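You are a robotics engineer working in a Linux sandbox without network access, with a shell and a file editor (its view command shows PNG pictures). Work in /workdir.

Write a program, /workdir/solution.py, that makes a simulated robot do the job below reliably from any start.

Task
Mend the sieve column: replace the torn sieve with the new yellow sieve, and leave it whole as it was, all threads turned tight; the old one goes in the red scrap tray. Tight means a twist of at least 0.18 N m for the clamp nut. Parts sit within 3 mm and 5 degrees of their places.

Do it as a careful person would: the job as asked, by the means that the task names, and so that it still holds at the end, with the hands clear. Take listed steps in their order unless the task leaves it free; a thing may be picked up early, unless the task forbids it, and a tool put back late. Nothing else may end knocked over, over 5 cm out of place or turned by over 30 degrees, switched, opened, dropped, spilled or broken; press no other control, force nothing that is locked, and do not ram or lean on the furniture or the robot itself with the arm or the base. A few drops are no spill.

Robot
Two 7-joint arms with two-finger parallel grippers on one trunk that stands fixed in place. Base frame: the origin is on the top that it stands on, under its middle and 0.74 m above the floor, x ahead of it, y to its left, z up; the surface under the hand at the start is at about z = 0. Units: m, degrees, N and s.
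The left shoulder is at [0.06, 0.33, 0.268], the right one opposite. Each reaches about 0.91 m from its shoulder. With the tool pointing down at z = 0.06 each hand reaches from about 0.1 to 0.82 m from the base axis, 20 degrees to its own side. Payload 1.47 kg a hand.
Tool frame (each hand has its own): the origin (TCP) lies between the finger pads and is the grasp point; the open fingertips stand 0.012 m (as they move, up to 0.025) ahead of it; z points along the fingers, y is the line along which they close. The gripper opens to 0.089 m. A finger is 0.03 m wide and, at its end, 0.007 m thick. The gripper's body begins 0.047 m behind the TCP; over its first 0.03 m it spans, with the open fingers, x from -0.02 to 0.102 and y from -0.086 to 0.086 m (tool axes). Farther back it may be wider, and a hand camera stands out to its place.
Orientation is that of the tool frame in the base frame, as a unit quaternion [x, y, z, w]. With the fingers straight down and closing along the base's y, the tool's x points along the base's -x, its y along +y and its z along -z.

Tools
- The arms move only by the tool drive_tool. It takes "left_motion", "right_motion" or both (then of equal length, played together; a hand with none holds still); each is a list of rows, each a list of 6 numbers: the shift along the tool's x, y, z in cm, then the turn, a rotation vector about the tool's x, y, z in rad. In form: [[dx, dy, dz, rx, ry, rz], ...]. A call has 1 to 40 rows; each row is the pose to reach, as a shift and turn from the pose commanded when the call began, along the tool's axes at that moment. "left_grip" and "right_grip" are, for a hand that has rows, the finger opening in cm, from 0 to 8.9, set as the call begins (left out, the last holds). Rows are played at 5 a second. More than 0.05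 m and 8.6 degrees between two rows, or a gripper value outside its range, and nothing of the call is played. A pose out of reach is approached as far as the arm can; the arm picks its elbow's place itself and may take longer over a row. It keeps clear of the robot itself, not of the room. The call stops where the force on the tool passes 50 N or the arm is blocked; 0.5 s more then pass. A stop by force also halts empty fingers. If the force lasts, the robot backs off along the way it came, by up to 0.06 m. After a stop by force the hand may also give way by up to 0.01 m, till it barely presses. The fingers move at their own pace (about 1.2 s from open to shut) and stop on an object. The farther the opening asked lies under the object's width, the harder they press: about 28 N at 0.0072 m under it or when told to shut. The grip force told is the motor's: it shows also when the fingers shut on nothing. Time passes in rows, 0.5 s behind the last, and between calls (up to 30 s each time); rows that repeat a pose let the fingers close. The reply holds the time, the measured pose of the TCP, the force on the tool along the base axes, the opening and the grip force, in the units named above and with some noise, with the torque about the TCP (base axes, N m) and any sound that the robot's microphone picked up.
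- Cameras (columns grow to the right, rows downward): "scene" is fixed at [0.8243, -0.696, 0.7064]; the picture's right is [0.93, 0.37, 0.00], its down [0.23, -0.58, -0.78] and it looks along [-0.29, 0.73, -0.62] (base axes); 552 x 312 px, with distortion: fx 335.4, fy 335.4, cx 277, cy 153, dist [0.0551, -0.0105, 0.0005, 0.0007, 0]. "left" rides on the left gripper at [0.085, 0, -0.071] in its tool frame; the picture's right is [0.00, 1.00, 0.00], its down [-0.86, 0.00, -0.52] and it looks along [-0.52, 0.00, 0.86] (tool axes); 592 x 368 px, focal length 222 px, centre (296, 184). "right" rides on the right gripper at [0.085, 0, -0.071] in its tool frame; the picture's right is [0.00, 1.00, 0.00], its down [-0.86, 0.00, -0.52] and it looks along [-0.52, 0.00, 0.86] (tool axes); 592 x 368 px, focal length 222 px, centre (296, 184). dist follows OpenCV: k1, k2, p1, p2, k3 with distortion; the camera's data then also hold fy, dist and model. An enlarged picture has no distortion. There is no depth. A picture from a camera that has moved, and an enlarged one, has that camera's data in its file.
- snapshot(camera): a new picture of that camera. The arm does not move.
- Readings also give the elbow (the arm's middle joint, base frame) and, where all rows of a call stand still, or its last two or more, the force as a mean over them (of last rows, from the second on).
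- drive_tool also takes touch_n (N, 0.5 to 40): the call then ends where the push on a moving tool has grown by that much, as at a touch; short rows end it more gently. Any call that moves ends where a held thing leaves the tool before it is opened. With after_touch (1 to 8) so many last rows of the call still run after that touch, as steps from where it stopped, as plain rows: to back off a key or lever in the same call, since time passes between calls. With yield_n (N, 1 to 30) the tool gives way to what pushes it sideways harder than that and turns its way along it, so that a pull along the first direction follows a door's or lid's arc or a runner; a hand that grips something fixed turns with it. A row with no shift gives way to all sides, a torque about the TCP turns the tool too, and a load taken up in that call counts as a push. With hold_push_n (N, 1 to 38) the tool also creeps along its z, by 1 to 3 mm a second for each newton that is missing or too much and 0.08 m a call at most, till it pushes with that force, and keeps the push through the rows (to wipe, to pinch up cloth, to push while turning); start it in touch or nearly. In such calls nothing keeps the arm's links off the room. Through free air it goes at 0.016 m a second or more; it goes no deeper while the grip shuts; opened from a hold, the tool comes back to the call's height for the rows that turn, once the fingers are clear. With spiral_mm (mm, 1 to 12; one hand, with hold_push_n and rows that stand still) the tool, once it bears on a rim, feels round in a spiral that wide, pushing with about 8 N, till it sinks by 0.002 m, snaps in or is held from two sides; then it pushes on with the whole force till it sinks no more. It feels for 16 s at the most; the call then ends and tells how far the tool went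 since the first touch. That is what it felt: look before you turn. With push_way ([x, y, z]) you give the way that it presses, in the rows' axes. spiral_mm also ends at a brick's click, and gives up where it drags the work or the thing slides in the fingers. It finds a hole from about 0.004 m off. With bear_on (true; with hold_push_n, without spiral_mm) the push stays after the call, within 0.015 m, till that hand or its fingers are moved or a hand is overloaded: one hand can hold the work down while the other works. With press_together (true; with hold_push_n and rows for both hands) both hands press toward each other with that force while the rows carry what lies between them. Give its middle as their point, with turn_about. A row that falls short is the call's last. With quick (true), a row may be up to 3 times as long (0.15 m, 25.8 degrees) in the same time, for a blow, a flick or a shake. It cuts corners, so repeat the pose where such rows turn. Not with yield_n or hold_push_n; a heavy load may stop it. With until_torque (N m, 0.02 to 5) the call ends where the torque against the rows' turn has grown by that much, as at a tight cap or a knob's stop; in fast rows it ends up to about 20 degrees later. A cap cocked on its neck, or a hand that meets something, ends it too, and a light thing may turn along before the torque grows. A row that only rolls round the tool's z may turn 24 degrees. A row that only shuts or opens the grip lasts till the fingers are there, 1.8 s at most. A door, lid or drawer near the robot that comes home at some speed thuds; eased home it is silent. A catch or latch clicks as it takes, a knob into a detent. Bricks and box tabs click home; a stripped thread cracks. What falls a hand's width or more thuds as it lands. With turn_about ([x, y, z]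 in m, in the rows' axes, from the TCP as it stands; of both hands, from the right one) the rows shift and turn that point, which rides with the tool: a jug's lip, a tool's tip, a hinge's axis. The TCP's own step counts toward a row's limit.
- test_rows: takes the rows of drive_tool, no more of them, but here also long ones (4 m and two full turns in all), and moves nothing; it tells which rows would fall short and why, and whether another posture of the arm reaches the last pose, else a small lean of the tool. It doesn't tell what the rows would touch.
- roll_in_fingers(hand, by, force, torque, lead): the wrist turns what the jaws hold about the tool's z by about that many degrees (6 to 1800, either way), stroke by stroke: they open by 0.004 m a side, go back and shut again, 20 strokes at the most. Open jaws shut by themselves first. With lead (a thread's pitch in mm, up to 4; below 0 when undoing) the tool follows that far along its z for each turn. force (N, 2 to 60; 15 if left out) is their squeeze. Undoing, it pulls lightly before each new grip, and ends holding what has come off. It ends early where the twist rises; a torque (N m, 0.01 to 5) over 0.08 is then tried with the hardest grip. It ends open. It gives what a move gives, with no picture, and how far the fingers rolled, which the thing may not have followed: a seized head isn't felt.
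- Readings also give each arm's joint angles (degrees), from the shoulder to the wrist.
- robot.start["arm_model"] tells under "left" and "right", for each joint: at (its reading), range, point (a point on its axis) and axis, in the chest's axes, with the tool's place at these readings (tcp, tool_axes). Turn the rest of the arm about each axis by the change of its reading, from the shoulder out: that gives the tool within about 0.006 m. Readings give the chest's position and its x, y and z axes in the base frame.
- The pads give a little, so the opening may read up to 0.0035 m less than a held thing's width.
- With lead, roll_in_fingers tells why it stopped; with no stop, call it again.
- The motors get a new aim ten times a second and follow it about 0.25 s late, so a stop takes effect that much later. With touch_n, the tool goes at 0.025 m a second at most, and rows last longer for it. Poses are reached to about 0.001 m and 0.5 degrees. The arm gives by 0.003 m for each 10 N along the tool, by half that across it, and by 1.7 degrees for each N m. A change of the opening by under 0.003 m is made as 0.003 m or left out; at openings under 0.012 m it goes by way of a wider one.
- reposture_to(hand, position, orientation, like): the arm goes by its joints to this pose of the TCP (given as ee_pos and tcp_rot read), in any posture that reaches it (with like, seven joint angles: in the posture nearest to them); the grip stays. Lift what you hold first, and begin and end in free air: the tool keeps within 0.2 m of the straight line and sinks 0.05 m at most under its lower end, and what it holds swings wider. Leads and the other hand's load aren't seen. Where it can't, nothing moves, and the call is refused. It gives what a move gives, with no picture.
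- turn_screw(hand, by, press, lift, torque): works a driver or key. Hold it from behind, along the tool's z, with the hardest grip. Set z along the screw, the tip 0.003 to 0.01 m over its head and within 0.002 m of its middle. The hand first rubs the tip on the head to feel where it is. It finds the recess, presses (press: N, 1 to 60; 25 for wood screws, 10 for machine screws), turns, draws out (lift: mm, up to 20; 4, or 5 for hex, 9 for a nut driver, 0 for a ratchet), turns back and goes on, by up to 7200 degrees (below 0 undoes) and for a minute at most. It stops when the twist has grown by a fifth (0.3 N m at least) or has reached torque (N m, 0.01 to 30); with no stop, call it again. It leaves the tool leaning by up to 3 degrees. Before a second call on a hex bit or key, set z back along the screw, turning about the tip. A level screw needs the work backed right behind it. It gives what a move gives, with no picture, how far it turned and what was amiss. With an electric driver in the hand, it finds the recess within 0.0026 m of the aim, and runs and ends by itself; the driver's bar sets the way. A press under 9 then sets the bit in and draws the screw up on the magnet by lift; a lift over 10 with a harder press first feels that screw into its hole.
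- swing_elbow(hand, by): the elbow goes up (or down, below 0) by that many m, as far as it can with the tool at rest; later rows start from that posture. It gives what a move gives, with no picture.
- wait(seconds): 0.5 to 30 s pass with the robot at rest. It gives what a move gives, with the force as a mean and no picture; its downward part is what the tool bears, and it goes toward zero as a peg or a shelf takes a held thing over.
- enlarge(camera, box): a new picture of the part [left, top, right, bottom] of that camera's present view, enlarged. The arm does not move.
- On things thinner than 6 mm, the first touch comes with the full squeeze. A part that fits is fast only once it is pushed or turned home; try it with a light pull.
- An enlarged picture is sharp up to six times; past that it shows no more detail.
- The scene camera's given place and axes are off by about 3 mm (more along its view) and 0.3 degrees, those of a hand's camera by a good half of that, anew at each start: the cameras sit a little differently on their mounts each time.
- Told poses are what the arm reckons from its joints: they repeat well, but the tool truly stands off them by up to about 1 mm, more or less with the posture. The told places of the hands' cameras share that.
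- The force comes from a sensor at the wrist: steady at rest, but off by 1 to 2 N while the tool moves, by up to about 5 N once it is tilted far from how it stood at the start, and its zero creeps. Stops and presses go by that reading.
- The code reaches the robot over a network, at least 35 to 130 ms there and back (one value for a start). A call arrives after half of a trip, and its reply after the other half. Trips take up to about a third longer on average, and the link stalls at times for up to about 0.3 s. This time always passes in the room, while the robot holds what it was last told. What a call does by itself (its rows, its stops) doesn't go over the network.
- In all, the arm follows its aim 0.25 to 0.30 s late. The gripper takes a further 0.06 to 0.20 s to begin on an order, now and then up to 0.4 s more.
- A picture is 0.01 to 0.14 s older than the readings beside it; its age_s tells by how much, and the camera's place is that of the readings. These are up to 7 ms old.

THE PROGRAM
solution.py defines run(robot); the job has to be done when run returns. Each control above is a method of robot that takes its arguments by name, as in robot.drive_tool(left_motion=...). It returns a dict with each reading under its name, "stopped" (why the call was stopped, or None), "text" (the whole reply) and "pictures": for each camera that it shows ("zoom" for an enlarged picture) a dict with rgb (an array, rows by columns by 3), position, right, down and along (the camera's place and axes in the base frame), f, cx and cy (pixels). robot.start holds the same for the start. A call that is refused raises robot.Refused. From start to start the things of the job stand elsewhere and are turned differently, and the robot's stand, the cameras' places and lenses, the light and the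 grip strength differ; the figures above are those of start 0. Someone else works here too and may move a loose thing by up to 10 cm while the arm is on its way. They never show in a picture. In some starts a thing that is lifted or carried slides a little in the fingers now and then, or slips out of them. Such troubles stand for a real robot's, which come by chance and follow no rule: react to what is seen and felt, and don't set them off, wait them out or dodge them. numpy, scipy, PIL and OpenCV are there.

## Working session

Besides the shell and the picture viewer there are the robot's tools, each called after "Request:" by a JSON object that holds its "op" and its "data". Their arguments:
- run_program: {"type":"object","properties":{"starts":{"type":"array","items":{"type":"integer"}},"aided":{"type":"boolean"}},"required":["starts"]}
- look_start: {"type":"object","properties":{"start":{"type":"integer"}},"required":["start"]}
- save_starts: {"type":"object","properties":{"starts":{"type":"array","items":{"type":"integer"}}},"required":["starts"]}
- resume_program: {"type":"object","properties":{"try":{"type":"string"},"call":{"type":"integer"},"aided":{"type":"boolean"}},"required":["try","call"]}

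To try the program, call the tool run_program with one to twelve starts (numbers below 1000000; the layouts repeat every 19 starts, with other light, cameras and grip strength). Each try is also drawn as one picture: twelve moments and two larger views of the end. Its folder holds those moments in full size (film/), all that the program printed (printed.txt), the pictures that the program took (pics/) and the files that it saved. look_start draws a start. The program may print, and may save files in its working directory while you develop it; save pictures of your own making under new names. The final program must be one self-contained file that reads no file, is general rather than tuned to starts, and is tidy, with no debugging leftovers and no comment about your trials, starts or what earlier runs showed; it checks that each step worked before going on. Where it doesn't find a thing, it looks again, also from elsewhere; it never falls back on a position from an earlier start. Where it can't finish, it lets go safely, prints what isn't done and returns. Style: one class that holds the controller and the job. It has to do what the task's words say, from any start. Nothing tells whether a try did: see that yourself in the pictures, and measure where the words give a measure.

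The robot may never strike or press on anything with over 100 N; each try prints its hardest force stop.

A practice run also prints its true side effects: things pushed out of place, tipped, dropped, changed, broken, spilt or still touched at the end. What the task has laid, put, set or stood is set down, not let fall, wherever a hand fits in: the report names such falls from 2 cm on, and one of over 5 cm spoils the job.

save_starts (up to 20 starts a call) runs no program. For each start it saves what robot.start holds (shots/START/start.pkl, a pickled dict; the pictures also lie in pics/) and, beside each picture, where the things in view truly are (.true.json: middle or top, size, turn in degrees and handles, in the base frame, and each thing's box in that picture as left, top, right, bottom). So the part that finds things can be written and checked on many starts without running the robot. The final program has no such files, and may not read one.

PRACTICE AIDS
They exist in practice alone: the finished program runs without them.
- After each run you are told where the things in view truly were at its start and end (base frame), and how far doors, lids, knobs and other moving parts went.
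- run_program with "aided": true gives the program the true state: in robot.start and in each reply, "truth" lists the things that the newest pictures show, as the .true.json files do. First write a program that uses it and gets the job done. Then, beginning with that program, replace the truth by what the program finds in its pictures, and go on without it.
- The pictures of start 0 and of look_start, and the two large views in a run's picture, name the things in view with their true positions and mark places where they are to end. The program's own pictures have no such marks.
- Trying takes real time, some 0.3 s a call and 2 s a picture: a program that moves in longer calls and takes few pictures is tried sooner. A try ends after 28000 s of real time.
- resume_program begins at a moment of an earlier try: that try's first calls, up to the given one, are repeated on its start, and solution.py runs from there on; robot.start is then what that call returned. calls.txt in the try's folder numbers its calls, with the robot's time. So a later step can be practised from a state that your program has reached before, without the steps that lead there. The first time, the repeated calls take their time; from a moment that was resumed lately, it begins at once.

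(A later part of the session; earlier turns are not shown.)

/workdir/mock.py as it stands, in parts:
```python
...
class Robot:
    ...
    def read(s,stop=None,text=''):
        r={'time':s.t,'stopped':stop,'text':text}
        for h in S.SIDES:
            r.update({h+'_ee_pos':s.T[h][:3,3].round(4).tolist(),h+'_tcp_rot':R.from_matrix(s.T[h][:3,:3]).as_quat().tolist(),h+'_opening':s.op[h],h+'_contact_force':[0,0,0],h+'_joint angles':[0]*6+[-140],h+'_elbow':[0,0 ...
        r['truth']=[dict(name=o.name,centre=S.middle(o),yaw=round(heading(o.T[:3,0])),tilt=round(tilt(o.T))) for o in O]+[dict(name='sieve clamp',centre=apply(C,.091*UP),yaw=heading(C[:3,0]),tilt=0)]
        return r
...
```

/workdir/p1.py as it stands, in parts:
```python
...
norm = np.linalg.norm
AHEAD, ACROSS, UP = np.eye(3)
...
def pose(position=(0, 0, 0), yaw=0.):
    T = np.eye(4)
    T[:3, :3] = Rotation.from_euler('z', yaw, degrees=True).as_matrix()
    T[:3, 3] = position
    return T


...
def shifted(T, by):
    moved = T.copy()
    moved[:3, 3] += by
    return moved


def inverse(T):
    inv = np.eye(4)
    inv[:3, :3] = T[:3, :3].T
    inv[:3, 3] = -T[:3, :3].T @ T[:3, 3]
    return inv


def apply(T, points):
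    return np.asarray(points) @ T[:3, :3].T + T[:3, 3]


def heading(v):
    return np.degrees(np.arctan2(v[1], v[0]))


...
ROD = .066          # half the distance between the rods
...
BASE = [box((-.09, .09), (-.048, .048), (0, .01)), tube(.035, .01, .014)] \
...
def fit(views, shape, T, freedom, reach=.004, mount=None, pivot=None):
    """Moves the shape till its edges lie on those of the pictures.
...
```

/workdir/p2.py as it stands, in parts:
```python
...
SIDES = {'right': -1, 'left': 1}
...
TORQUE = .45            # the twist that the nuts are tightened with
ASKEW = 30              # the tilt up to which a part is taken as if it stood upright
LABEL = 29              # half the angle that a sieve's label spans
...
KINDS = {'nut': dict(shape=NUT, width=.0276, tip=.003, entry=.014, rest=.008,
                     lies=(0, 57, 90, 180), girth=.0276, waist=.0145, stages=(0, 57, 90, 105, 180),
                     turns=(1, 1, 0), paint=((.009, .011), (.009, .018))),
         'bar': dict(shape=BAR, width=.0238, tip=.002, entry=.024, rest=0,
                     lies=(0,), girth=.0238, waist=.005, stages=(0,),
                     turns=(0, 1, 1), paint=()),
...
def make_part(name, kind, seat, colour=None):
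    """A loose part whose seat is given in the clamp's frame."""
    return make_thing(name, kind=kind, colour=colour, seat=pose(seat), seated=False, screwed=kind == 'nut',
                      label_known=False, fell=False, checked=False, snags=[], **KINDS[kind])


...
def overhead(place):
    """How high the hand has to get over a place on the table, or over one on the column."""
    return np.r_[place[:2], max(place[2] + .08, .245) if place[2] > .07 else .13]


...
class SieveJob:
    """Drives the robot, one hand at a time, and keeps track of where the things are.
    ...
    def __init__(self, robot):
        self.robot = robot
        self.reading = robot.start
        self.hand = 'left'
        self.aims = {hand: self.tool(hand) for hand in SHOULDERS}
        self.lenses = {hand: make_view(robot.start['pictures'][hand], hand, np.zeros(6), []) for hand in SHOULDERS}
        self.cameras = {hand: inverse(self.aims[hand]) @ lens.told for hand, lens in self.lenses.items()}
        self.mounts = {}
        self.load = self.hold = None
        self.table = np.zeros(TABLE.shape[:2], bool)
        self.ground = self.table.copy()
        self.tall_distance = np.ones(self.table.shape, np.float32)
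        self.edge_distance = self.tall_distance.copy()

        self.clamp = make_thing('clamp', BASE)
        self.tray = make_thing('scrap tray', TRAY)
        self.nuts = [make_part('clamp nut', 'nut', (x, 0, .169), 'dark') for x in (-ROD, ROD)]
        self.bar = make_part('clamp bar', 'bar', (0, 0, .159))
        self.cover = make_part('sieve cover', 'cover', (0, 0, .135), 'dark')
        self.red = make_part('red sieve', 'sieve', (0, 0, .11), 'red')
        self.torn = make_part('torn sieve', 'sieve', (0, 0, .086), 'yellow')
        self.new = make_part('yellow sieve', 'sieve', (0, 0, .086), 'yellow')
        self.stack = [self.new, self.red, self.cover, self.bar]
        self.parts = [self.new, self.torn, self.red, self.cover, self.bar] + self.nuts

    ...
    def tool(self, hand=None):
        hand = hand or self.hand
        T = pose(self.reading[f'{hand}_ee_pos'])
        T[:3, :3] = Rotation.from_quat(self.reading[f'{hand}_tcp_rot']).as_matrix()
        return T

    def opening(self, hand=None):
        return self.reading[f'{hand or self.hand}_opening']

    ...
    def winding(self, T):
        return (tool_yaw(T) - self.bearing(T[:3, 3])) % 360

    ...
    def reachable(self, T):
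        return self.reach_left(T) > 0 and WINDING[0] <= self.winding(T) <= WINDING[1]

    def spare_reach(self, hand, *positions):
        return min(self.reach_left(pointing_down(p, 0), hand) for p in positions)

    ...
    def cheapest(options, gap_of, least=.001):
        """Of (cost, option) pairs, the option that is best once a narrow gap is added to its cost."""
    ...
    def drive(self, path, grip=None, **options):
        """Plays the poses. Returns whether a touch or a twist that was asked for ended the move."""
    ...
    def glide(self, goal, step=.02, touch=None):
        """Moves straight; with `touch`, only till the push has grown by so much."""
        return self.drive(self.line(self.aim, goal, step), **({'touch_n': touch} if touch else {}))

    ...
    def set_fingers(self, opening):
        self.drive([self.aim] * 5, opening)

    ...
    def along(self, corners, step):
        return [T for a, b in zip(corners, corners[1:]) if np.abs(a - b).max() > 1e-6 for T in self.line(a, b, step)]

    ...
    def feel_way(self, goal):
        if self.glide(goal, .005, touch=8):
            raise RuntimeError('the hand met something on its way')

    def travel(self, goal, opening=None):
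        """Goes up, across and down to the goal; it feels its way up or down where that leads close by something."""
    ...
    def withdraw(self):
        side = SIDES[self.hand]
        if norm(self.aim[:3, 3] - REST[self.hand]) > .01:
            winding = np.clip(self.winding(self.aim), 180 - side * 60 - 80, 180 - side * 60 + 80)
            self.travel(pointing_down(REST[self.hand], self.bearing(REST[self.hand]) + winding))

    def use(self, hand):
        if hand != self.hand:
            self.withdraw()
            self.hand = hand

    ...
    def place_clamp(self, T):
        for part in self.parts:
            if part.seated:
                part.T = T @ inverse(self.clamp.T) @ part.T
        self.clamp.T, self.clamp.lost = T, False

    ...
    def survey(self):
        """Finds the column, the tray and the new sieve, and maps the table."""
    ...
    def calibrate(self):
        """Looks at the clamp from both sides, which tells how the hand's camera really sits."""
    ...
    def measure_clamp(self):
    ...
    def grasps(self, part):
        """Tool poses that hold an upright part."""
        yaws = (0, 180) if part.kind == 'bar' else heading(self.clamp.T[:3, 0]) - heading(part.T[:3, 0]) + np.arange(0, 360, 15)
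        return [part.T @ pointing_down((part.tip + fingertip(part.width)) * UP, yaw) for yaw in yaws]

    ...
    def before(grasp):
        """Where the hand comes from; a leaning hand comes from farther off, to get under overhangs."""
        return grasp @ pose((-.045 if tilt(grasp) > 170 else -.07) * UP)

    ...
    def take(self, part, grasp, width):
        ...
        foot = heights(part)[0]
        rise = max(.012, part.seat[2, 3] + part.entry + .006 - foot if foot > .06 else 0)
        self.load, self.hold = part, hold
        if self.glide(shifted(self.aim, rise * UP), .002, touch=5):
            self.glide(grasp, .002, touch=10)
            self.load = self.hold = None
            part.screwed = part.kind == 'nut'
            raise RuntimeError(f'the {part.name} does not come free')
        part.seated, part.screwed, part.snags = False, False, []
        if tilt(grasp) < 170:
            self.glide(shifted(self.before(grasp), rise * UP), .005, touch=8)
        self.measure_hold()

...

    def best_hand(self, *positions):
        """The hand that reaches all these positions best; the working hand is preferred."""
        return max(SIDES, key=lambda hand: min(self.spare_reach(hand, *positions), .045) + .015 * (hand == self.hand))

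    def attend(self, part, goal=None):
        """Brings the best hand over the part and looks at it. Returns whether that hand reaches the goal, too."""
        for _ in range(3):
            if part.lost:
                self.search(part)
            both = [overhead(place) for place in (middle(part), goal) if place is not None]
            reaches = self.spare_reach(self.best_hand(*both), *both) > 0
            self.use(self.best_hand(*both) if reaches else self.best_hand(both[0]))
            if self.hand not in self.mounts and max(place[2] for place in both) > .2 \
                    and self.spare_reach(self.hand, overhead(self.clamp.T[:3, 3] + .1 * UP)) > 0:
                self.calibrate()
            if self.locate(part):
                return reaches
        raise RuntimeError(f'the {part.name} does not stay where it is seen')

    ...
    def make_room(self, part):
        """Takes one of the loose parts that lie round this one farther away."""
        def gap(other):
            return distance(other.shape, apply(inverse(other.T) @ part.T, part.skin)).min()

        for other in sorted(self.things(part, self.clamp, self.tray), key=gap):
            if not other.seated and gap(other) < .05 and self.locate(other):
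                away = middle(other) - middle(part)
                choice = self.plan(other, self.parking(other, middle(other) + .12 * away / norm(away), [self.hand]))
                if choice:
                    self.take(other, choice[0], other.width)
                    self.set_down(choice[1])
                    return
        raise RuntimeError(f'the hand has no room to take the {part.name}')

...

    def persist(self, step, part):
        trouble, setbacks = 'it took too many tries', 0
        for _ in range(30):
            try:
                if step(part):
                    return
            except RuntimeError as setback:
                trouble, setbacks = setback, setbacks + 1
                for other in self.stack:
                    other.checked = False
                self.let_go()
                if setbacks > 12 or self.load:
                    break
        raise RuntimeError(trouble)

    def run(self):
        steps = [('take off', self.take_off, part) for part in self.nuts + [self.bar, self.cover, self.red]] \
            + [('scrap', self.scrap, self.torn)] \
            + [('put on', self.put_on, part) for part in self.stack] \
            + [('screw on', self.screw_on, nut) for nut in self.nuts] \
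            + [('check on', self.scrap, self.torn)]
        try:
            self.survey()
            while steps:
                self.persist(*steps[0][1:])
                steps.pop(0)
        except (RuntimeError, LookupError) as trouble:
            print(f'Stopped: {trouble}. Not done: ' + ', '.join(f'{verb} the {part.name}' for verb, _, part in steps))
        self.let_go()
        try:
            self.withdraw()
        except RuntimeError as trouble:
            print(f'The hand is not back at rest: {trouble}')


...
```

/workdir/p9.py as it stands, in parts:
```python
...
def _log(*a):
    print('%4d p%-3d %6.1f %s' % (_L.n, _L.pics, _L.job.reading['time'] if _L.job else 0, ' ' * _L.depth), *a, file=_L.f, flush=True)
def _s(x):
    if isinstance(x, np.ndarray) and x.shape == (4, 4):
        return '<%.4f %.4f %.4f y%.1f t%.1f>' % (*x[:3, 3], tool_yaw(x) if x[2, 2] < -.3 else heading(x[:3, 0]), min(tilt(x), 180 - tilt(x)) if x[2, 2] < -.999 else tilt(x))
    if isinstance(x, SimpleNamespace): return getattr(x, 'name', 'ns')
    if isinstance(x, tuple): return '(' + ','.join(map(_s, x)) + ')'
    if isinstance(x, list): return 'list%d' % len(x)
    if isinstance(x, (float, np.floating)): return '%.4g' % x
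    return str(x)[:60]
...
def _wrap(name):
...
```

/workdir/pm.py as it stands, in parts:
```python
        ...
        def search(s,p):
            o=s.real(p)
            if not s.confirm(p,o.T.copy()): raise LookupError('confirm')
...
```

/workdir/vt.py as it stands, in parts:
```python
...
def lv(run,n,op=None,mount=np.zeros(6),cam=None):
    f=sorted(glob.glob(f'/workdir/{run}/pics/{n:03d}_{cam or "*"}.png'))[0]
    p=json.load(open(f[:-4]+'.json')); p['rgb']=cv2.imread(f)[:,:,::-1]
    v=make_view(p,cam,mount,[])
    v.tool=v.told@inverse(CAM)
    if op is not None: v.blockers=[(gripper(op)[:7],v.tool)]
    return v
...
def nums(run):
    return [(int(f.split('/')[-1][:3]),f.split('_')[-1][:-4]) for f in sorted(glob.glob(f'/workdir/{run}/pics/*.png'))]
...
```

```bash
cd /workdir && cat > trk.py <<'E'
"""dev: clamp pose over a run, from its saved pictures. python trk.py run x y yaw"""
import os; os.environ['OMP_NUM_THREADS']=os.environ['OPENBLAS_NUM_THREADS']='1'
from vt import *
run=sys.argv[1]; T0=pose((float(sys.argv[2]),float(sys.argv[3]),0),float(sys.argv[4])); T=T0
N=nums(run); calls=[l.split() for l in open(run+'/calls.txt')]
pc=[c for c in calls if c[3] in('snapshot','enlarge')]; N=[x for x in N if x[0]>0]
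last=None
for i,(n,c) in enumerate(N[:-2]):
    if c in('left','right') and N[i+1][1]=='zoom' and N[i+2][1]=='zoom':
        vs=[lv(run,N[i+k][0],.044,cam=N[i+k][1]) for k in range(3)]
        if norm((vs[0].tool-T)[:2,3])>.1 or vs[0].tool[2,3]<.15: continue
        F,q,_=fit(vs,BASE,T,[.006,.006,0,0,0,.06],.006)
        if q>.4:
            T=F; rods=apply(T,[(-ROD,0,0),(ROD,0,0)])-apply(T0,[(-ROD,0,0),(ROD,0,0)])
            print(pc[i][0],pc[i][1],'q%.2f'%q,'tool',apply(inverse(T),vs[0].tool[:3,3]).round(3),'dyaw %.1f'%(heading(T[:3,0])-heading(T0[:3,0])),(rods[:,:2]*1e3).round(1).tolist())
E
(python trk.py runs/025_start70 .475 -.151 139 > pa.txt 2>&1 &) ; python trk.py runs/025_start76 .599 -.101 65 > pb.txt 2>&1; sleep 3; cut -c1-110 pa.txt; echo; head -12 pb.txt | cut -c1-110; tail -12 pb.txt | cut -c1-110
```

```text
17 42.6 q0.56 tool [ 0.001 -0.003  0.241] dyaw -0.6 [[-0.8, -0.6], [0.1, 0.5]]
21 48.6 q0.61 tool [ 0.003 -0.001  0.241] dyaw -0.5 [[3.0, -0.2], [3.7, 0.7]]
25 52.0 q0.58 tool [-0.066  0.002  0.231] dyaw -0.1 [[3.0, 0.8], [3.3, 1.0]]
30 53.7 q0.57 tool [-0.065 -0.     0.233] dyaw -0.4 [[2.8, 0.1], [3.5, 0.8]]
43 86.4 q0.58 tool [-0.066  0.001  0.201] dyaw 0.1 [[3.4, 0.5], [3.2, 0.4]]
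55 117.1 q0.59 tool [-0.065 -0.     0.205] dyaw 0.4 [[3.6, 0.4], [3.0, -0.2]]
86 171.6 q0.59 tool [ 0.067 -0.002  0.23 ] dyaw 0.4 [[2.0, -2.9], [1.4, -3.6]]
92 181.8 q0.62 tool [0.067 0.001 0.233] dyaw 0.4 [[3.7, -1.3], [3.0, -2.1]]
105 214.8 q0.60 tool [0.067 0.    0.201] dyaw 0.5 [[4.1, -1.7], [3.3, -2.6]]
117 246.1 q0.58 tool [0.066 0.001 0.204] dyaw -0.1 [[3.5, -1.2], [3.6, -1.1]]
130 275.4 q0.52 tool [ 0.067 -0.002  0.247] dyaw 0.3 [[2.9, -2.0], [2.4, -2.5]]
151 307.2 q0.62 tool [-0.001 -0.     0.209] dyaw 0.3 [[1.1, 0.3], [0.7, -0.2]]
154 307.6 q0.61 tool [-0.001 -0.     0.209] dyaw 0.2 [[1.1, 0.1], [0.7, -0.3]]
158 310.5 q0.46 tool [-0.001  0.001  0.231] dyaw 0.2 [[2.2, 0.8], [1.9, 0.4]]
180 336.6 q0.70 tool [-0.001  0.002  0.199] dyaw 0.3 [[2.8, 0.9], [2.3, 0.3]]
200 366.4 q0.74 tool [-0.     0.001  0.18 ] dyaw 0.2 [[2.4, 0.6], [2.0, 0.2]]
222 397.6 q0.68 tool [-0.001  0.001  0.157] dyaw 0.1 [[2.1, 0.6], [2.0, 0.4]]
247 434.1 q0.60 tool [-0.001 -0.002  0.239] dyaw 0.3 [[-0.3, -2.1], [-0.8, -2.6]]
252 441.0 q0.50 tool [-0.001 -0.002  0.24 ] dyaw -1.1 [[-0.5, -1.8], [1.2, 0.1]]
282 489.2 q0.64 tool [-0.001 -0.001  0.159] dyaw 0.8 [[-1.2, -0.8], [-2.3, -2.1]]
303 519.8 q0.67 tool [0.    0.002 0.16 ] dyaw 0.1 [[2.2, 0.3], [2.0, 0.1]]
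311 527.5 q0.72 tool [-0.001  0.001  0.184] dyaw 0.2 [[2.4, 0.6], [2.1, 0.3]]
330 552.0 q0.65 tool [-0.004 -0.001  0.191] dyaw 0.1 [[1.7, 0.6], [1.6, 0.4]]
338 559.5 q0.62 tool [-0.004 -0.002  0.216] dyaw 0.1 [[1.6, 0.7], [1.4, 0.4]]
377 632.6 q0.71 tool [-0.003 -0.003  0.198] dyaw 0.1 [[0.4, -0.4], [0.3, -0.5]]
397 653.2 q0.42 tool [-0.     0.03   0.225] dyaw 0.5 [[1.9, -1.5], [1.2, -2.3]]
400 653.6 q0.44 tool [-0.     0.03   0.226] dyaw 0.4 [[1.9, -1.6], [1.3, -2.2]]
432 681.0 q0.43 tool [-0.    -0.001  0.232] dyaw 0.1 [[1.4, -1.9], [1.3, -2.0]]
435 681.4 q0.42 tool [-0.    -0.002  0.232] dyaw 0.0 [[1.3, -2.1], [1.3, -2.1]]
520 791.0 q0.43 tool [-0.065 -0.003  0.242] dyaw -0.3 [[3.1, -6.0], [3.5, -5.5]]
579 899.0 q0.53 tool [ 0.066 -0.     0.24 ] dyaw 4.2 [[4.8, -4.4], [-1.3, -11.9]]
592 934.5 q0.54 tool [ 0.068 -0.001  0.203] dyaw 4.4 [[5.7, -4.8], [-0.7, -12.7]]
599 945.2 q0.56 tool [0.066 0.002 0.242] dyaw 3.9 [[6.6, -3.2], [1.0, -10.2]]
605 955.5 q0.52 tool [ 0.066 -0.001  0.236] dyaw 4.2 [[4.9, -4.3], [-1.2, -11.9]]
618 990.4 q0.56 tool [ 0.068 -0.001  0.198] dyaw 3.9 [[5.2, -4.9], [-0.5, -11.9]]
625 997.9 q0.49 tool [0.064 0.001 0.238] dyaw 4.0 [[2.4, -4.0], [-3.4, -11.1]]
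631 1002.0 q0.51 tool [ 0.066 -0.003  0.233] dyaw 4.6 [[4.0, -3.4], [-2.7, -11.7]]

19 46.9 q0.66 tool [ 0.004 -0.004  0.24 ] dyaw 0.5 [[-3.4, -2.2], [-4.5, -1.6]]
23 52.8 q0.48 tool [ 0.001 -0.001  0.24 ] dyaw -0.7 [[-0.2, -0.0], [1.3, -0.7]]
28 57.8 q0.59 tool [-0.069  0.003  0.23 ] dyaw 0.8 [[3.1, -0.6], [1.4, 0.2]]
33 66.8 q0.51 tool [-0.07  -0.001  0.232] dyaw 0.9 [[0.2, 1.8], [-1.7, 2.7]]
46 100.7 q0.52 tool [-0.07  -0.001  0.2  ] dyaw 0.6 [[0.0, 2.1], [-1.3, 2.7]]
58 132.3 q0.52 tool [-0.07  -0.001  0.203] dyaw 0.8 [[0.3, 2.2], [-1.3, 3.0]]
71 162.5 q0.60 tool [-0.069  0.003  0.246] dyaw 0.9 [[3.1, -0.1], [1.2, 0.8]]
90 190.4 q0.62 tool [0.065 0.003 0.23 ] dyaw 0.2 [[2.4, -2.6], [1.9, -2.4]]
130 297.1 q0.59 tool [0.064 0.003 0.247] dyaw 1.8 [[1.8, 0.8], [-2.0, 2.5]]
150 324.3 q0.63 tool [-0.003  0.002  0.209] dyaw 2.9 [[2.8, 0.4], [-3.2, 3.0]]
153 324.9 q0.63 tool [-0.003  0.002  0.209] dyaw 2.9 [[2.9, 0.3], [-3.2, 3.0]]
179 357.4 q0.69 tool [ 0.001 -0.002  0.198] dyaw 2.9 [[-2.1, -1.6], [-8.2, 1.1]]
467 817.6 q0.50 tool [-0.069 -0.001  0.242] dyaw 2.6 [[-0.3, 3.0], [-5.7, 5.4]]
472 826.9 q0.61 tool [-0.069  0.003  0.236] dyaw 2.8 [[3.5, 0.9], [-2.5, 3.5]]
485 864.6 q0.62 tool [-0.069  0.003  0.198] dyaw 2.9 [[3.6, 0.8], [-2.6, 3.5]]
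496 875.2 q0.52 tool [-0.065  0.003  0.233] dyaw 2.6 [[2.6, -1.3], [-2.9, 1.1]]
516 912.7 q0.53 tool [0.068 0.002 0.226] dyaw 2.2 [[0.7, -3.7], [-3.9, -1.6]]
524 920.5 q0.45 tool [0.067 0.002 0.25 ] dyaw 2.3 [[0.6, -3.9], [-4.2, -1.7]]
529 924.7 q0.55 tool [0.064 0.003 0.241] dyaw 2.1 [[1.7, 0.4], [-2.8, 2.4]]
542 962.5 q0.56 tool [0.063 0.001 0.203] dyaw 3.0 [[1.8, 0.7], [-4.4, 3.4]]
553 981.2 q0.58 tool [0.063 0.002 0.237] dyaw 3.5 [[2.2, 1.2], [-5.3, 4.4]]
566 1018.0 q0.55 tool [0.062 0.001 0.199] dyaw 4.4 [[2.2, 1.4], [-7.1, 5.3]]
573 1026.5 q0.56 tool [0.07  0.002 0.239] dyaw 4.7 [[0.8, -3.0], [-9.3, 1.2]]
578 1029.4 q0.58 tool [0.066 0.003 0.233] dyaw 4.4 [[2.3, -0.9], [-6.9, 3.0]]
```

```bash
cd /workdir && for s in $(seq 68 79); do echo -n "$s: "; grep -h "wait\|test_rows" runs/025_start$s/calls.txt | tr '\n' ';'; echo -n " rolls "; grep -c roll_in runs/025_start$s/calls.txt; done; sed -n '435,580p' runs/025_start70/calls.txt | awk '{printf "%s:%d%s ", $1,$2,substr($4,1,3)}'; echo; grep -h "measure_clamp\|ROLL\|spin\|tighten" runs/023_start49/log.txt | tail -22 | cut -c1-170
```

```text
68:  rolls 2
69:  rolls 2
70: 360 583.3 s wait; rolls 2
71:  rolls 2
72:  rolls 2
73:  rolls 2
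74:  rolls 2
75:  rolls 2
76: 245 458.6 s wait;368 640.6 s wait; rolls 2
77: 253 447.9 s wait; rolls 2
78: 175 344.6 s wait; rolls 2
79:  rolls 2
435:681sna 436:681enl 437:681enl 438:684dri 439:684enl 440:686dri 441:686enl 442:687dri 443:689dri 444:691dri 445:693dri 446:693enl 447:697dri 448:697enl 449:697sna 450:698enl 451:698dri 452:699dri 453:701dri 454:702dri 455:703dri 456:703enl 457:704dri 458:705dri 459:706dri 460:708dri 461:709dri 462:709enl 463:710dri 464:710dri 465:712dri 466:713dri 467:714dri 468:714enl 469:715dri 470:716dri 471:718dri 472:719dri 473:720dri 474:720enl 475:721dri 476:722dri 477:723dri 478:725dri 479:726dri 480:726enl 481:726dri 482:727dri 483:729dri 484:730dri 485:731dri 486:731enl 487:732dri 488:733dri 489:734dri 490:736dri 491:737dri 492:737enl 493:738dri 494:738dri 495:740dri 496:743dri 497:744dri 498:744sna 499:744enl 500:744enl 501:745dri 502:746sna 503:746enl 504:746dri 505:748dri 506:754dri 507:759dri 508:760dri 509:765dri 510:770dri 511:771dri 512:776dri 513:780dri 514:780sna 515:781enl 516:781dri 517:787dri 518:789dri 519:791dri 520:791sna 521:791enl 522:791enl 523:791enl 524:799dri 525:800dri 526:800sna 527:800enl 528:801dri 529:803dri 530:809dri 531:813dri 532:814dri 533:820dri 534:825dri 535:825dri 536:831dri 537:835dri 538:835sna 539:835enl 540:836dri 541:840dri 542:842dri 543:843dri 544:843sna 545:843enl 546:843enl 547:843enl 548:845dri 549:845sna 550:845enl 551:846dri 552:848dri 553:862rol 554:863dri 555:864dri 556:864enl 557:867dri 558:867enl 559:872dri 560:872enl 561:873dri 562:875dri 563:878dri 564:880dri 565:880enl 566:884dri 567:884enl 568:884sna 569:884enl 570:885dri 571:886dri 572:888dri 573:890dri 574:891dri 575:891sna 576:891enl 577:892enl 578:899dri 579:899sna 580:899enl 
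 441 p190  744.5   tighten right clamp nut
 445 p193  748.1    measure_clamp <0.4589 -0.0752 0.0000 y21.3 t0.0> TRUE d=[ 0.9 -0.2  0. ] yaw 21.0 tilt 0 
 448 p193  751.5    ROLL fingers rolled: 53.0 | strokes: 2 | stopped: the twist at the wrist rose to the torque asked for
 451 p194  771.1   tighten -> True
 482 p208  838.5     measure_clamp <0.4575 -0.0746 0.0000 y21.0 t0.0> TRUE d=[-0.5  0.4  0. ] yaw 21.0 tilt 0 
 491 p211  847.7   measure_clamp <0.4575 -0.0742 0.0000 y21.3 t0.0> TRUE d=[-0.5 -0.2  0. ] yaw 21.0 tilt 0 
 492 p212  847.7   tighten left clamp nut
 492 p212  847.7    spin left clamp nut 3.2
 496 p215  851.5     measure_clamp <0.4575 -0.0743 0.0000 y21.2 t0.0> TRUE d=[-0.5 -0.3  0. ] yaw 21.0 tilt 0 
 509 p218  888.8     measure_clamp <0.4574 -0.0744 0.0000 y21.1 t0.0> TRUE d=[-0.6 -0.4  0. ] yaw 21.0 tilt 0 
 513 p218  899.4   tighten -> False
 515 p220  899.4   measure_clamp <0.4577 -0.0743 0.0000 y21.3 t0.0> TRUE d=[-0.3 -0.3  0. ] yaw 21.0 tilt 0 
 516 p221  899.4   tighten left clamp nut
 516 p221  899.4    spin left clamp nut 3.2
 521 p224  909.3     measure_clamp <0.4579 -0.0739 0.0000 y21.3 t0.0> TRUE d=[-0.1  0.1  0. ] yaw 21.0 tilt 0 
 534 p227  945.8     measure_clamp <0.4577 -0.0744 0.0000 y21.2 t0.0> TRUE d=[-0.3 -0.4  0. ] yaw 22.0 tilt 0 
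 538 p227  954.2   tighten -> False
 541 p230  954.2   measure_clamp <0.4577 -0.0744 0.0000 y21.8 t0.0> TRUE d=[-0.3 -0.4  0. ] yaw 22.0 tilt 0 
 542 p231  954.2   tighten left clamp nut
 547 p234  957.8    measure_clamp <0.4581 -0.0735 0.0000 y21.4 t0.0> TRUE d=[0.1 0.5 0. ] yaw 22.0 tilt 0 
 550 p234  961.2    ROLL fingers rolled: 8.0 | strokes: 2 | stopped: the twist at the wrist rose to the torque asked for
 553 p235  977.4   tighten -> True
```

```bash
cd /workdir && python - <<'E'
import glob,re,numpy as np
# clamp truth over the aided runs: where does it move, and how well is it measured?
for f in sorted(glob.glob('runs/02[023]_start*/log.txt')):
    rows=[];ph='s';out=[]
    for l in open(f):
        m=re.search(r'measure_clamp <(\S+) (\S+) \S+ y(\S+) t\S+> TRUE d=\[\s*(\S+)\s+(\S+)\s+\S+\s*\] yaw (\S+)',l)
        if m:
            x,y,yaw,dx,dy,ty=map(float,m.groups()); rows.append((x*1e3-dx,y*1e3-dy,ty,dx,dy))
    r=np.array(rows)
    if len(r)>10: print(f[5:16],'end shift',(r[-1,:3]-r[0,:3]).round(1),'max',np.hypot(*(r[:,:2]-r[0,:2]).T).max().round(1),'meas err mean',r[:,3:].mean(0).round(1),'sd',r[:,3:].std(0).round(1))
E
```

```text
020_start31 end shift [0. 0. 1.] max 0.0 meas err mean [0.2 0.5] sd [0.3 0.6]
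020_start32 end shift [0. 0. 0.] max 0.0 meas err mean [0.5 0.1] sd [0.4 0.4]
020_start33 end shift [-4.  1.  2.] max 4.1 meas err mean [-0.8 -0.3] sd [0.7 0.5]
020_start34 end shift [-3. -1.  1.] max 3.2 meas err mean [-0.4 -0.6] sd [0.5 0.5]
020_start35 end shift [0. 0. 0.] max 0.0 meas err mean [0.3 0.1] sd [0.4 0.3]
020_start36 end shift [0. 1. 1.] max 1.0 meas err mean [ 0.2 -0. ] sd [0.4 0.6]
020_start37 end shift [0. 0. 0.] max 0.0 meas err mean [-0.3  0.1] sd [0.4 0.2]
020_start38 end shift [ 2. -6.  3.] max 6.3 meas err mean [1.  0.2] sd [0.6 0.4]
020_start39 end shift [ 0. -1.  0.] max 1.0 meas err mean [0.3 0.1] sd [0.4 0.3]
020_start40 end shift [0. 0. 1.] max 0.0 meas err mean [0.4 0.5] sd [0.4 0.4]
020_start41 end shift [-0. -1.  0.] max 1.0 meas err mean [ 0.1 -0.5] sd [0.4 0.4]
020_start42 end shift [-1.  0.  0.] max 1.0 meas err mean [0.3 0.5] sd [0.4 0.4]
022_start19 end shift [-0.  0.  2.] max 1.4 meas err mean [-0.2 -0.4] sd [0.3 0.5]
022_start20 end shift [-0.  0.  0.] max 0.0 meas err mean [ 0.1 -0.2] sd [0.4 0.3]
022_start21 end shift [ 2. -1. -1.] max 2.2 meas err mean [-0.2 -0.5] sd [0.4 0.7]
022_start22 end shift [0. 0. 0.] max 0.0 meas err mean [ 0.  -0.6] sd [0.2 0.4]
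022_start23 end shift [0. 0. 0.] max 0.0 meas err mean [0.4 2.2] sd [0.4 0.4]
022_start28 end shift [0. 0. 0.] max 1.0 meas err mean [ 0.1 -0.1] sd [0.4 0.5]
022_start43 end shift [ 1. -0.  0.] max 1.0 meas err mean [ 0.5 -0.7] sd [0.5 0.3]
022_start44 end shift [-0.  0.  0.] max 0.0 meas err mean [ 0.2 -0.9] sd [0.6 0.4]
022_start45 end shift [ 3. -1.  2.] max 4.1 meas err mean [ 0.2 -0.2] sd [0.8 0.6]
022_start46 end shift [-1. -1. -1.] max 1.4 meas err mean [-0.4 -2.4] sd [0.6 0.7]
022_start47 end shift [0. 0. 0.] max 1.0 meas err mean [-1.   0.2] sd [0.5 0.5]
022_start48 end shift [ 0. -0.  0.] max 1.0 meas err mean [0.2 0.6] sd [0.4 0.4]
023_start20 end shift [-0. -0.  0.] max 0.0 meas err mean [-0.  -0.4] sd [0.3 0.2]
023_start22 end shift [ 0. -1.  0.] max 1.0 meas err mean [-0.  -0.3] sd [0.3 0.5]
023_start23 end shift [-0.  0.  1.] max 0.0 meas err mean [0.7 2.1] sd [0.4 0.6]
023_start28 end shift [ 0. -1. -1.] max 1.0 meas err mean [-0. -0.] sd [0.4 0.6]
023_start44 end shift [0. 0. 0.] max 0.0 meas err mean [ 0.7 -1.1] sd [0.6 0.5]
023_start49 end shift [-1.  1.  0.] max 1.4 meas err mean [ 0.1 -0. ] sd [0.8 0.6]
023_start50 end shift [0. 0. 1.] max 0.0 meas err mean [ 0.6 -0.5] sd [0.5 0.4]
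023_start51 end shift [-1. -2. -2.] max 3.2 meas err mean [-1.2  0.5] sd [0.4 0.3]
023_start52 end shift [-1.  0.  0.] max 1.0 meas err mean [ 0.3 -1.4] sd [0.5 0.5]
023_start53 end shift [1. 1. 0.] max 1.4 meas err mean [-0.2  1.2] sd [0.5 1.1]
023_start54 end shift [-1.  0.  1.] max 1.0 meas err mean [-0.  -0.5] sd [0.6 0.4]
023_start55 end shift [-0.  0.  0.] max 0.0 meas err mean [-0.   0.5] sd [0.2 0.4]
```

```bash
cd /workdir && cat ed.py && python - <<'E'
s=open('p2.py').read()
def rep(a,b):
    global s
    assert s.count(a)==1,(s.count(a),a)
    s=s.replace(a,b)
rep("label_known=False, fell=False, checked=False, snags=[], **KINDS[kind])",
    "label_known=False, fell=False, checked=False, snags=[], cramped_hand=None, **KINDS[kind])")
rep("        self.load = self.hold = None\n        self.table =", "        self.load = self.hold = self.stand = None\n        self.table =")
rep("part.seated, part.screwed, part.snags = False, False, []","part.seated, part.screwed, part.snags, part.cramped_hand = False, False, [], None")
rep('''    def best_hand(self, *positions):
        """The hand that reaches all these positions best; the working hand is preferred."""
        return max(SIDES, key=''','''    def best_hand(self, *positions, hands=SIDES):
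        """The hand that reaches all these positions best; the working hand is preferred."""
        return max(hands, key=''')
rep('''            reaches = self.spare_reach(self.best_hand(*both), *both) > 0
            self.use(self.best_hand(*both) if reaches else self.best_hand(both[0]))
''','''            hands = [hand for hand in SIDES if hand != part.cramped_hand and self.spare_reach(hand, both[0]) > 0] or SIDES
            reaches = self.spare_reach(self.best_hand(*both, hands=hands), *both) > 0
            self.use(self.best_hand(*both[:2 if reaches else 1], hands=hands))
''')
rep('''        raise RuntimeError(f'the hand has no room to take the {part.name}')''','''        part.cramped_hand = self.hand
        raise RuntimeError(f'the hand has no room to take the {part.name}')''')
rep('''    def persist(self, step, part):''','''    def note_stand(self, clamp):
        """Notes where the column stands, and from where that was seen."""
        self.use(self.best_hand(overhead(clamp.T[:3, 3] + .1 * UP)))
        self.calibrate()
        self.measure_clamp()
        self.stand = SimpleNamespace(T=clamp.T, hand=self.hand, lookout=self.aim, opening=self.opening())
        return True

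    def shift_column(self, goal):
        """Lifts the whole column just off the table by its bar, and sets it down at the goal."""
        motion = goal @ inverse(self.clamp.T)
        grasp = self.cheapest([(abs(self.winding(T) - self.winding(self.aim)) / 500, T) for T in self.grasps(self.bar)
                               if self.reachable(self.before(T)) and self.reachable(motion @ T)], lambda T: 1)
        if grasp is None:
            raise RuntimeError('the hand does not reach the clamp bar')
        self.travel(self.before(grasp), self.bar.width + .018)
        self.feel_way(grasp)
        self.set_fingers(0)
        if abs(self.opening() - self.bar.width) > .005:
            raise RuntimeError('the fingers did not close on the clamp bar')
        there = motion @ grasp
        self.drive(self.along([grasp, shifted(grasp, HOIST * UP), shifted(there, HOIST * UP), there], .0015) + [there])
        self.place_clamp(goal)
        self.set_fingers(self.bar.width + .018)
        self.glide(self.before(there))

    def put_back(self, clamp):
        """Turning the nuts makes the loose column creep, so it is set back; one that was moved far is left there."""
        stand, rods = self.stand, [(-ROD, 0, 0), (ROD, 0, 0)]
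        self.use(stand.hand)
        goal = None
        for allowed in (.0015, .0015, .002, .0028):
            self.travel(stand.lookout, stand.opening)
            self.measure_clamp()
            if not allowed < norm(apply(clamp.T, rods) - apply(stand.T, rods), axis=1).max() < .03:
                return True
            goal = stand.T if goal is None else stand.T @ inverse(clamp.T) @ goal
            self.shift_column(goal)
        return False

    def persist(self, step, part):''')
rep("ASKEW = 30 ","HOIST = .005            # how far the hand rises to get the whole column off the table\nASKEW = 30 ")
rep('''        steps = [('take off', self.take_off, part) for part in self.nuts + [self.bar, self.cover, self.red]] \\
''','''        steps = [('measure', self.note_stand, self.clamp)] \\
            + [('take off', self.take_off, part) for part in self.nuts + [self.bar, self.cover, self.red]] \\
''')
rep('''            + [('check on', self.scrap, self.torn)]''','''            + [('put back', self.put_back, self.clamp), ('check on', self.scrap, self.torn)]''')
open('p2.py','w').write(s)
E
cat > e_back.py <<'E'

for _n in ('note_stand', 'shift_column', 'put_back'): _wrap(_n)
_d = SieveJob.drive
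def _drive(self, path, grip=None, **k):
    if len(path) > 8 and abs(self.opening() - .0238) < .005 and not k:
        _d(self, path[:4] + path[3:4] * 3); _log('FORCE lifted', self.reading[self.hand + '_contact_force'], _s(self.tool()), _s(self.aim)); path = path[4:]
    r = _d(self, path, grip, **k)
    if abs(self.opening() - .0238) < .005: _log('FORCE', self.reading[self.hand + '_contact_force'], _s(self.tool()), _s(self.aim))
    return r
SieveJob.drive = _drive
def _main(job):
    job.survey(); job.persist(job.note_stand, job.clamp)
    rng = np.random.default_rng(int(job.clamp.T[0, 3] * 1e4))
    job.shift_column(job.clamp.T @ pose((*rng.uniform(-.006, .006, 2), 0), rng.uniform(-5, 5)))
    job.withdraw(); job.persist(job.put_back, job.clamp); job.withdraw()
E
cat p1.py p2.py p9.py e_back.py > solution.py && python -c "import solution"
```

```text
class Ed:
    def __init__(s,f): s.f=f; s.s=open(f).read()
    def rep(s,a,b,new):
        i=s.s.index(a); j=s.s.index(b,i+1); s.s=s.s[:i]+new+s.s[j:]; return s
    def sub(s,a,b):
        assert s.s.count(a)==1,(s.s.count(a),a); s.s=s.s.replace(a,b); return s
    def save(s): open(s.f,'w').write(s.s)
```

Request:
{"op": "run_program", "data": {"starts": [70,76,77,23,46], "aided": true}}

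```text
start 70: the program ran to its end; ended at 81 s after 41 calls; force stops 0; side effects: none; picture: runs/026_start70/film.png
truly, at the start (base frame, m): sieve clamp middle [0.475, -0.151, 0.091], turned 139.0 degrees; white fines pan middle [0.475, -0.151, 0.029], turned 139.0 degrees; blue sieve middle [0.475, -0.151, 0.053], turned 139.0 degrees; green sieve middle [0.475, -0.151, 0.077], turned 139.0 degrees; yellow sieve middle [0.54, 0.196, 0.021], turned 89.0 degrees; red sieve middle [0.475, -0.151, 0.125], turned 139.0 degrees; sieve cover middle [0.475, -0.151, 0.146], turned 139.0 degrees; clamp bar middle [0.475, -0.151, 0.164], turned 139.0 degrees; clamp nut middle [0.525, -0.195, 0.179], turned 139.0 degrees; clamp nut middle [0.426, -0.107, 0.179], turned 139.0 degrees; torn sieve middle [0.475, -0.151, 0.101], turned 139.0 degrees; red scrap tray top [0.52, -0.389, 0.004], turned 117.0 degrees; leaflet middle [0.239, -0.112, 0.133], turned 88.0 degrees; sieve board middle [0.503, 0.233, 0.007], turned 89.0 degrees
truly, at the end (base frame, m): sieve clamp middle [0.475, -0.15, 0.091], turned 139.0 degrees; white fines pan middle [0.475, -0.15, 0.029], turned 139.0 degrees; blue sieve middle [0.475, -0.15, 0.053], turned 139.0 degrees; green sieve middle [0.475, -0.15, 0.077], turned 139.0 degrees; yellow sieve middle [0.54, 0.196, 0.021], turned 89.0 degrees; red sieve middle [0.475, -0.15, 0.125], turned 139.0 degrees; sieve cover middle [0.475, -0.15, 0.146], turned 139.0 degrees; clamp bar middle [0.475, -0.15, 0.164], turned 139.0 degrees; clamp nut middle [0.525, -0.194, 0.179], turned 139.0 degrees; clamp nut middle [0.425, -0.107, 0.179], turned 139.0 degrees; torn sieve middle [0.475, -0.15, 0.101], turned 139.0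 degrees; red scrap tray top [0.52, -0.389, 0.004], turned 117.0 degrees; drying pan middle [0.31, -0.415, 0.012], turned -79.0 degrees; red scrap tray middle [0.52, -0.389, 0.015], turned 117.0 degrees; support block middle [0.169, -0.575, 0.015], turned 178.0 degrees; leaflet middle [0.239, -0.112, 0.133], turned 88.0 degrees

start 76: the program ran to its end; ended at 80 s after 42 calls; force stops 0; side effects: none; picture: runs/026_start76/film.png
truly, at the start (base frame, m): sieve clamp middle [0.599, -0.101, 0.091], turned 65.0 degrees; white fines pan middle [0.599, -0.101, 0.029], turned 65.0 degrees; blue sieve middle [0.599, -0.101, 0.053], turned 65.0 degrees; green sieve middle [0.599, -0.101, 0.077], turned 65.0 degrees; yellow sieve middle [0.55, 0.29, 0.021], turned 85.0 degrees; red sieve middle [0.599, -0.101, 0.125], turned 65.0 degrees; sieve cover middle [0.599, -0.101, 0.146], turned 65.0 degrees; clamp bar middle [0.599, -0.101, 0.164], turned 65.0 degrees; clamp nut middle [0.571, -0.161, 0.179], turned 65.0 degrees; clamp nut middle [0.626, -0.041, 0.179], turned 65.0 degrees; torn sieve middle [0.599, -0.101, 0.101], turned 65.0 degrees; red scrap tray top [0.547, -0.3, 0.004], turned 95.0 degrees; leaflet middle [0.23, -0.013, 0.133], turned 95.0 degrees; drying pan middle [0.31, -0.315, 0.012], turned -79.0 degrees; sieve board middle [0.515, 0.329, 0.007], turned 85.0 degrees
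truly, at the end (base frame, m): sieve clamp middle [0.599, -0.102, 0.091], turned 65.0 degrees; white fines pan middle [0.599, -0.102, 0.029], turned 65.0 degrees; blue sieve middle [0.599, -0.102, 0.053], turned 65.0 degrees; green sieve middle [0.599, -0.102, 0.077], turned 65.0 degrees; yellow sieve middle [0.55, 0.29, 0.021], turned 85.0 degrees; red sieve middle [0.599, -0.102, 0.125], turned 65.0 degrees; sieve cover middle [0.599, -0.102, 0.146], turned 65.0 degrees; clamp bar middle [0.599, -0.102, 0.164], turned 65.0 degrees; clamp nut middle [0.571, -0.162, 0.179], turned 65.0 degrees; clamp nut middle [0.627, -0.042, 0.179], turned 65.0 degrees; torn sieve middle [0.599, -0.102, 0.101], turned 65.0 degrees; red scrap tray top [0.547, -0.3, 0.004], turned 95.0 degrees; drying pan middle [0.31, -0.315, 0.012], turned -79.0 degrees; support block middle [0.169, -0.475, 0.015], turned 178.0 degrees; sieve board middle [0.515, 0.329, 0.007], turned 85.0 degrees; red scrap tray middle [0.547, -0.3, 0.015], turned 95.0 degrees

start 77: the program ran to its end; ended at 120 s after 63 calls; force stops 0; side effects: none; picture: runs/026_start77/film.png
truly, at the start (base frame, m): sieve clamp middle [0.535, 0.098, 0.091], turned 138.0 degrees; white fines pan middle [0.535, 0.098, 0.029], turned 138.0 degrees; blue sieve middle [0.535, 0.098, 0.053], turned 138.0 degrees; green sieve middle [0.535, 0.098, 0.077], turned 138.0 degrees; yellow sieve middle [0.508, 0.324, 0.021], turned 90.0 degrees; red sieve middle [0.535, 0.098, 0.125], turned 138.0 degrees; sieve cover middle [0.535, 0.098, 0.146], turned 138.0 degrees; clamp bar middle [0.535, 0.098, 0.164], turned 138.0 degrees; clamp nut middle [0.584, 0.053, 0.179], turned 138.0 degrees; clamp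 nut middle [0.486, 0.142, 0.179], turned 138.0 degrees; torn sieve middle [0.535, 0.098, 0.101], turned 138.0 degrees; red scrap tray top [0.493, -0.278, 0.004], turned 85.0 degrees; leaflet middle [0.21, 0.023, 0.133], turned 97.0 degrees
truly, at the end (base frame, m): sieve clamp middle [0.535, 0.098, 0.091], turned 137.0 degrees; white fines pan middle [0.535, 0.098, 0.029], turned 137.0 degrees; blue sieve middle [0.535, 0.098, 0.053], turned 137.0 degrees; green sieve middle [0.535, 0.098, 0.077], turned 137.0 degrees; yellow sieve middle [0.508, 0.324, 0.021], turned 90.0 degrees; red sieve middle [0.535, 0.098, 0.125], turned 137.0 degrees; sieve cover middle [0.535, 0.098, 0.146], turned 137.0 degrees; clamp bar middle [0.535, 0.098, 0.164], turned 137.0 degrees; clamp nut middle [0.584, 0.054, 0.179], turned 137.0 degrees; clamp nut middle [0.487, 0.143, 0.179], turned 137.0 degrees; torn sieve middle [0.535, 0.098, 0.101], turned 137.0 degrees; red scrap tray top [0.493, -0.278, 0.004], turned 85.0 degrees; sieve board middle [0.47, 0.36, 0.007], turned 90.0 degrees; drying pan middle [0.26, -0.265, 0.012], turned -79.0 degrees; support block middle [0.12, -0.425, 0.015], turned 178.0 degrees; red scrap tray middle [0.493, -0.278, 0.015], turned 85.0 degrees

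start 23: the program ran to its end; ended at 107 s after 61 calls; force stops 0; side effects: none; picture: runs/026_start23/film.png
truly, at the start (base frame, m): sieve clamp middle [0.517, -0.131, 0.091], turned 107.0 degrees; white fines pan middle [0.517, -0.131, 0.029], turned 107.0 degrees; blue sieve middle [0.517, -0.131, 0.053], turned 107.0 degrees; green sieve middle [0.517, -0.131, 0.077], turned 107.0 degrees; yellow sieve middle [0.559, 0.186, 0.021], turned 81.0 degrees; red sieve middle [0.517, -0.131, 0.125], turned 107.0 degrees; sieve cover middle [0.517, -0.131, 0.146], turned 107.0 degrees; clamp bar middle [0.517, -0.131, 0.164], turned 107.0 degrees; clamp nut middle [0.536, -0.194, 0.179], turned 107.0 degrees; clamp nut middle [0.497, -0.068, 0.179], turned 107.0 degrees; torn sieve middle [0.517, -0.131, 0.101], turned 107.0 degrees; red scrap tray top [0.529, -0.386, 0.004], turned 97.0 degrees; leaflet middle [0.246, -0.129, 0.133], turned 84.0 degrees
truly, at the end (base frame, m): sieve clamp middle [0.517, -0.131, 0.091], turned 107.0 degrees; white fines pan middle [0.517, -0.131, 0.029], turned 107.0 degrees; blue sieve middle [0.517, -0.131, 0.053], turned 107.0 degrees; green sieve middle [0.517, -0.131, 0.077], turned 107.0 degrees; yellow sieve middle [0.559, 0.186, 0.021], turned 81.0 degrees; red sieve middle [0.517, -0.131, 0.125], turned 107.0 degrees; sieve cover middle [0.517, -0.131, 0.146], turned 107.0 degrees; clamp bar middle [0.517, -0.131, 0.164], turned 107.0 degrees; clamp nut middle [0.536, -0.194, 0.179], turned 107.0 degrees; clamp nut middle [0.498, -0.068, 0.179], turned 107.0 degrees; torn sieve middle [0.517, -0.131, 0.101], turned 107.0 degrees; red scrap tray top [0.529, -0.386, 0.004], turned 97.0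 degrees; drying pan middle [0.31, -0.415, 0.012], turned -79.0 degrees; red scrap tray middle [0.529, -0.386, 0.015], turned 97.0 degrees; support block middle [0.169, -0.575, 0.015], turned 178.0 degrees; leaflet middle [0.246, -0.129, 0.133], turned 84.0 degrees

start 46: the program ran to its end; ended at 118 s after 62 calls; force stops 0; side effects: none; picture: runs/026_start46/film.png
truly, at the start (base frame, m): sieve clamp middle [0.489, -0.108, 0.091], turned 99.0 degrees; white fines pan middle [0.489, -0.108, 0.029], turned 99.0 degrees; blue sieve middle [0.489, -0.108, 0.053], turned 99.0 degrees; green sieve middle [0.489, -0.108, 0.077], turned 99.0 degrees; yellow sieve middle [0.557, 0.296, 0.021], turned 90.0 degrees; red sieve middle [0.489, -0.108, 0.125], turned 99.0 degrees; sieve cover middle [0.489, -0.108, 0.146], turned 99.0 degrees; clamp bar middle [0.489, -0.108, 0.164], turned 99.0 degrees; clamp nut middle [0.499, -0.174, 0.179], turned 99.0 degrees; clamp nut middle [0.479, -0.043, 0.179], turned 99.0 degrees; torn sieve middle [0.489, -0.108, 0.101], turned 99.0 degrees; red scrap tray top [0.511, -0.31, 0.004], turned 93.0 degrees; leaflet middle [0.246, -0.001, 0.133], turned 94.0 degrees; drying pan middle [0.31, -0.315, 0.012], turned -79.0 degrees; red scrap tray middle [0.511, -0.31, 0.015], turned 93.0 degrees
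truly, at the end (base frame, m): sieve clamp middle [0.489, -0.108, 0.091], turned 99.0 degrees; white fines pan middle [0.489, -0.108, 0.029], turned 99.0 degrees; blue sieve middle [0.489, -0.108, 0.053], turned 99.0 degrees; green sieve middle [0.489, -0.108, 0.077], turned 99.0 degrees; yellow sieve middle [0.557, 0.296, 0.021], turned 90.0 degrees; red sieve middle [0.489, -0.108, 0.125], turned 99.0 degrees; sieve cover middle [0.489, -0.108, 0.146], turned 99.0 degrees; clamp bar middle [0.489, -0.108, 0.164], turned 99.0 degrees; clamp nut middle [0.499, -0.173, 0.179], turned 99.0 degrees; clamp nut middle [0.479, -0.043, 0.179], turned 99.0 degrees; torn sieve middle [0.489, -0.108, 0.101], turned 99.0 degrees; red scrap tray top [0.511, -0.31, 0.004], turned 93.0 degrees; drying pan middle [0.31, -0.315, 0.012], turned -79.0 degrees; support block middle [0.169, -0.475, 0.015], turned 178.0 degrees; red scrap tray middle [0.511, -0.31, 0.015], turned 93.0 degrees; sieve board middle [0.518, 0.332, 0.007], turned 90.0 degrees
```

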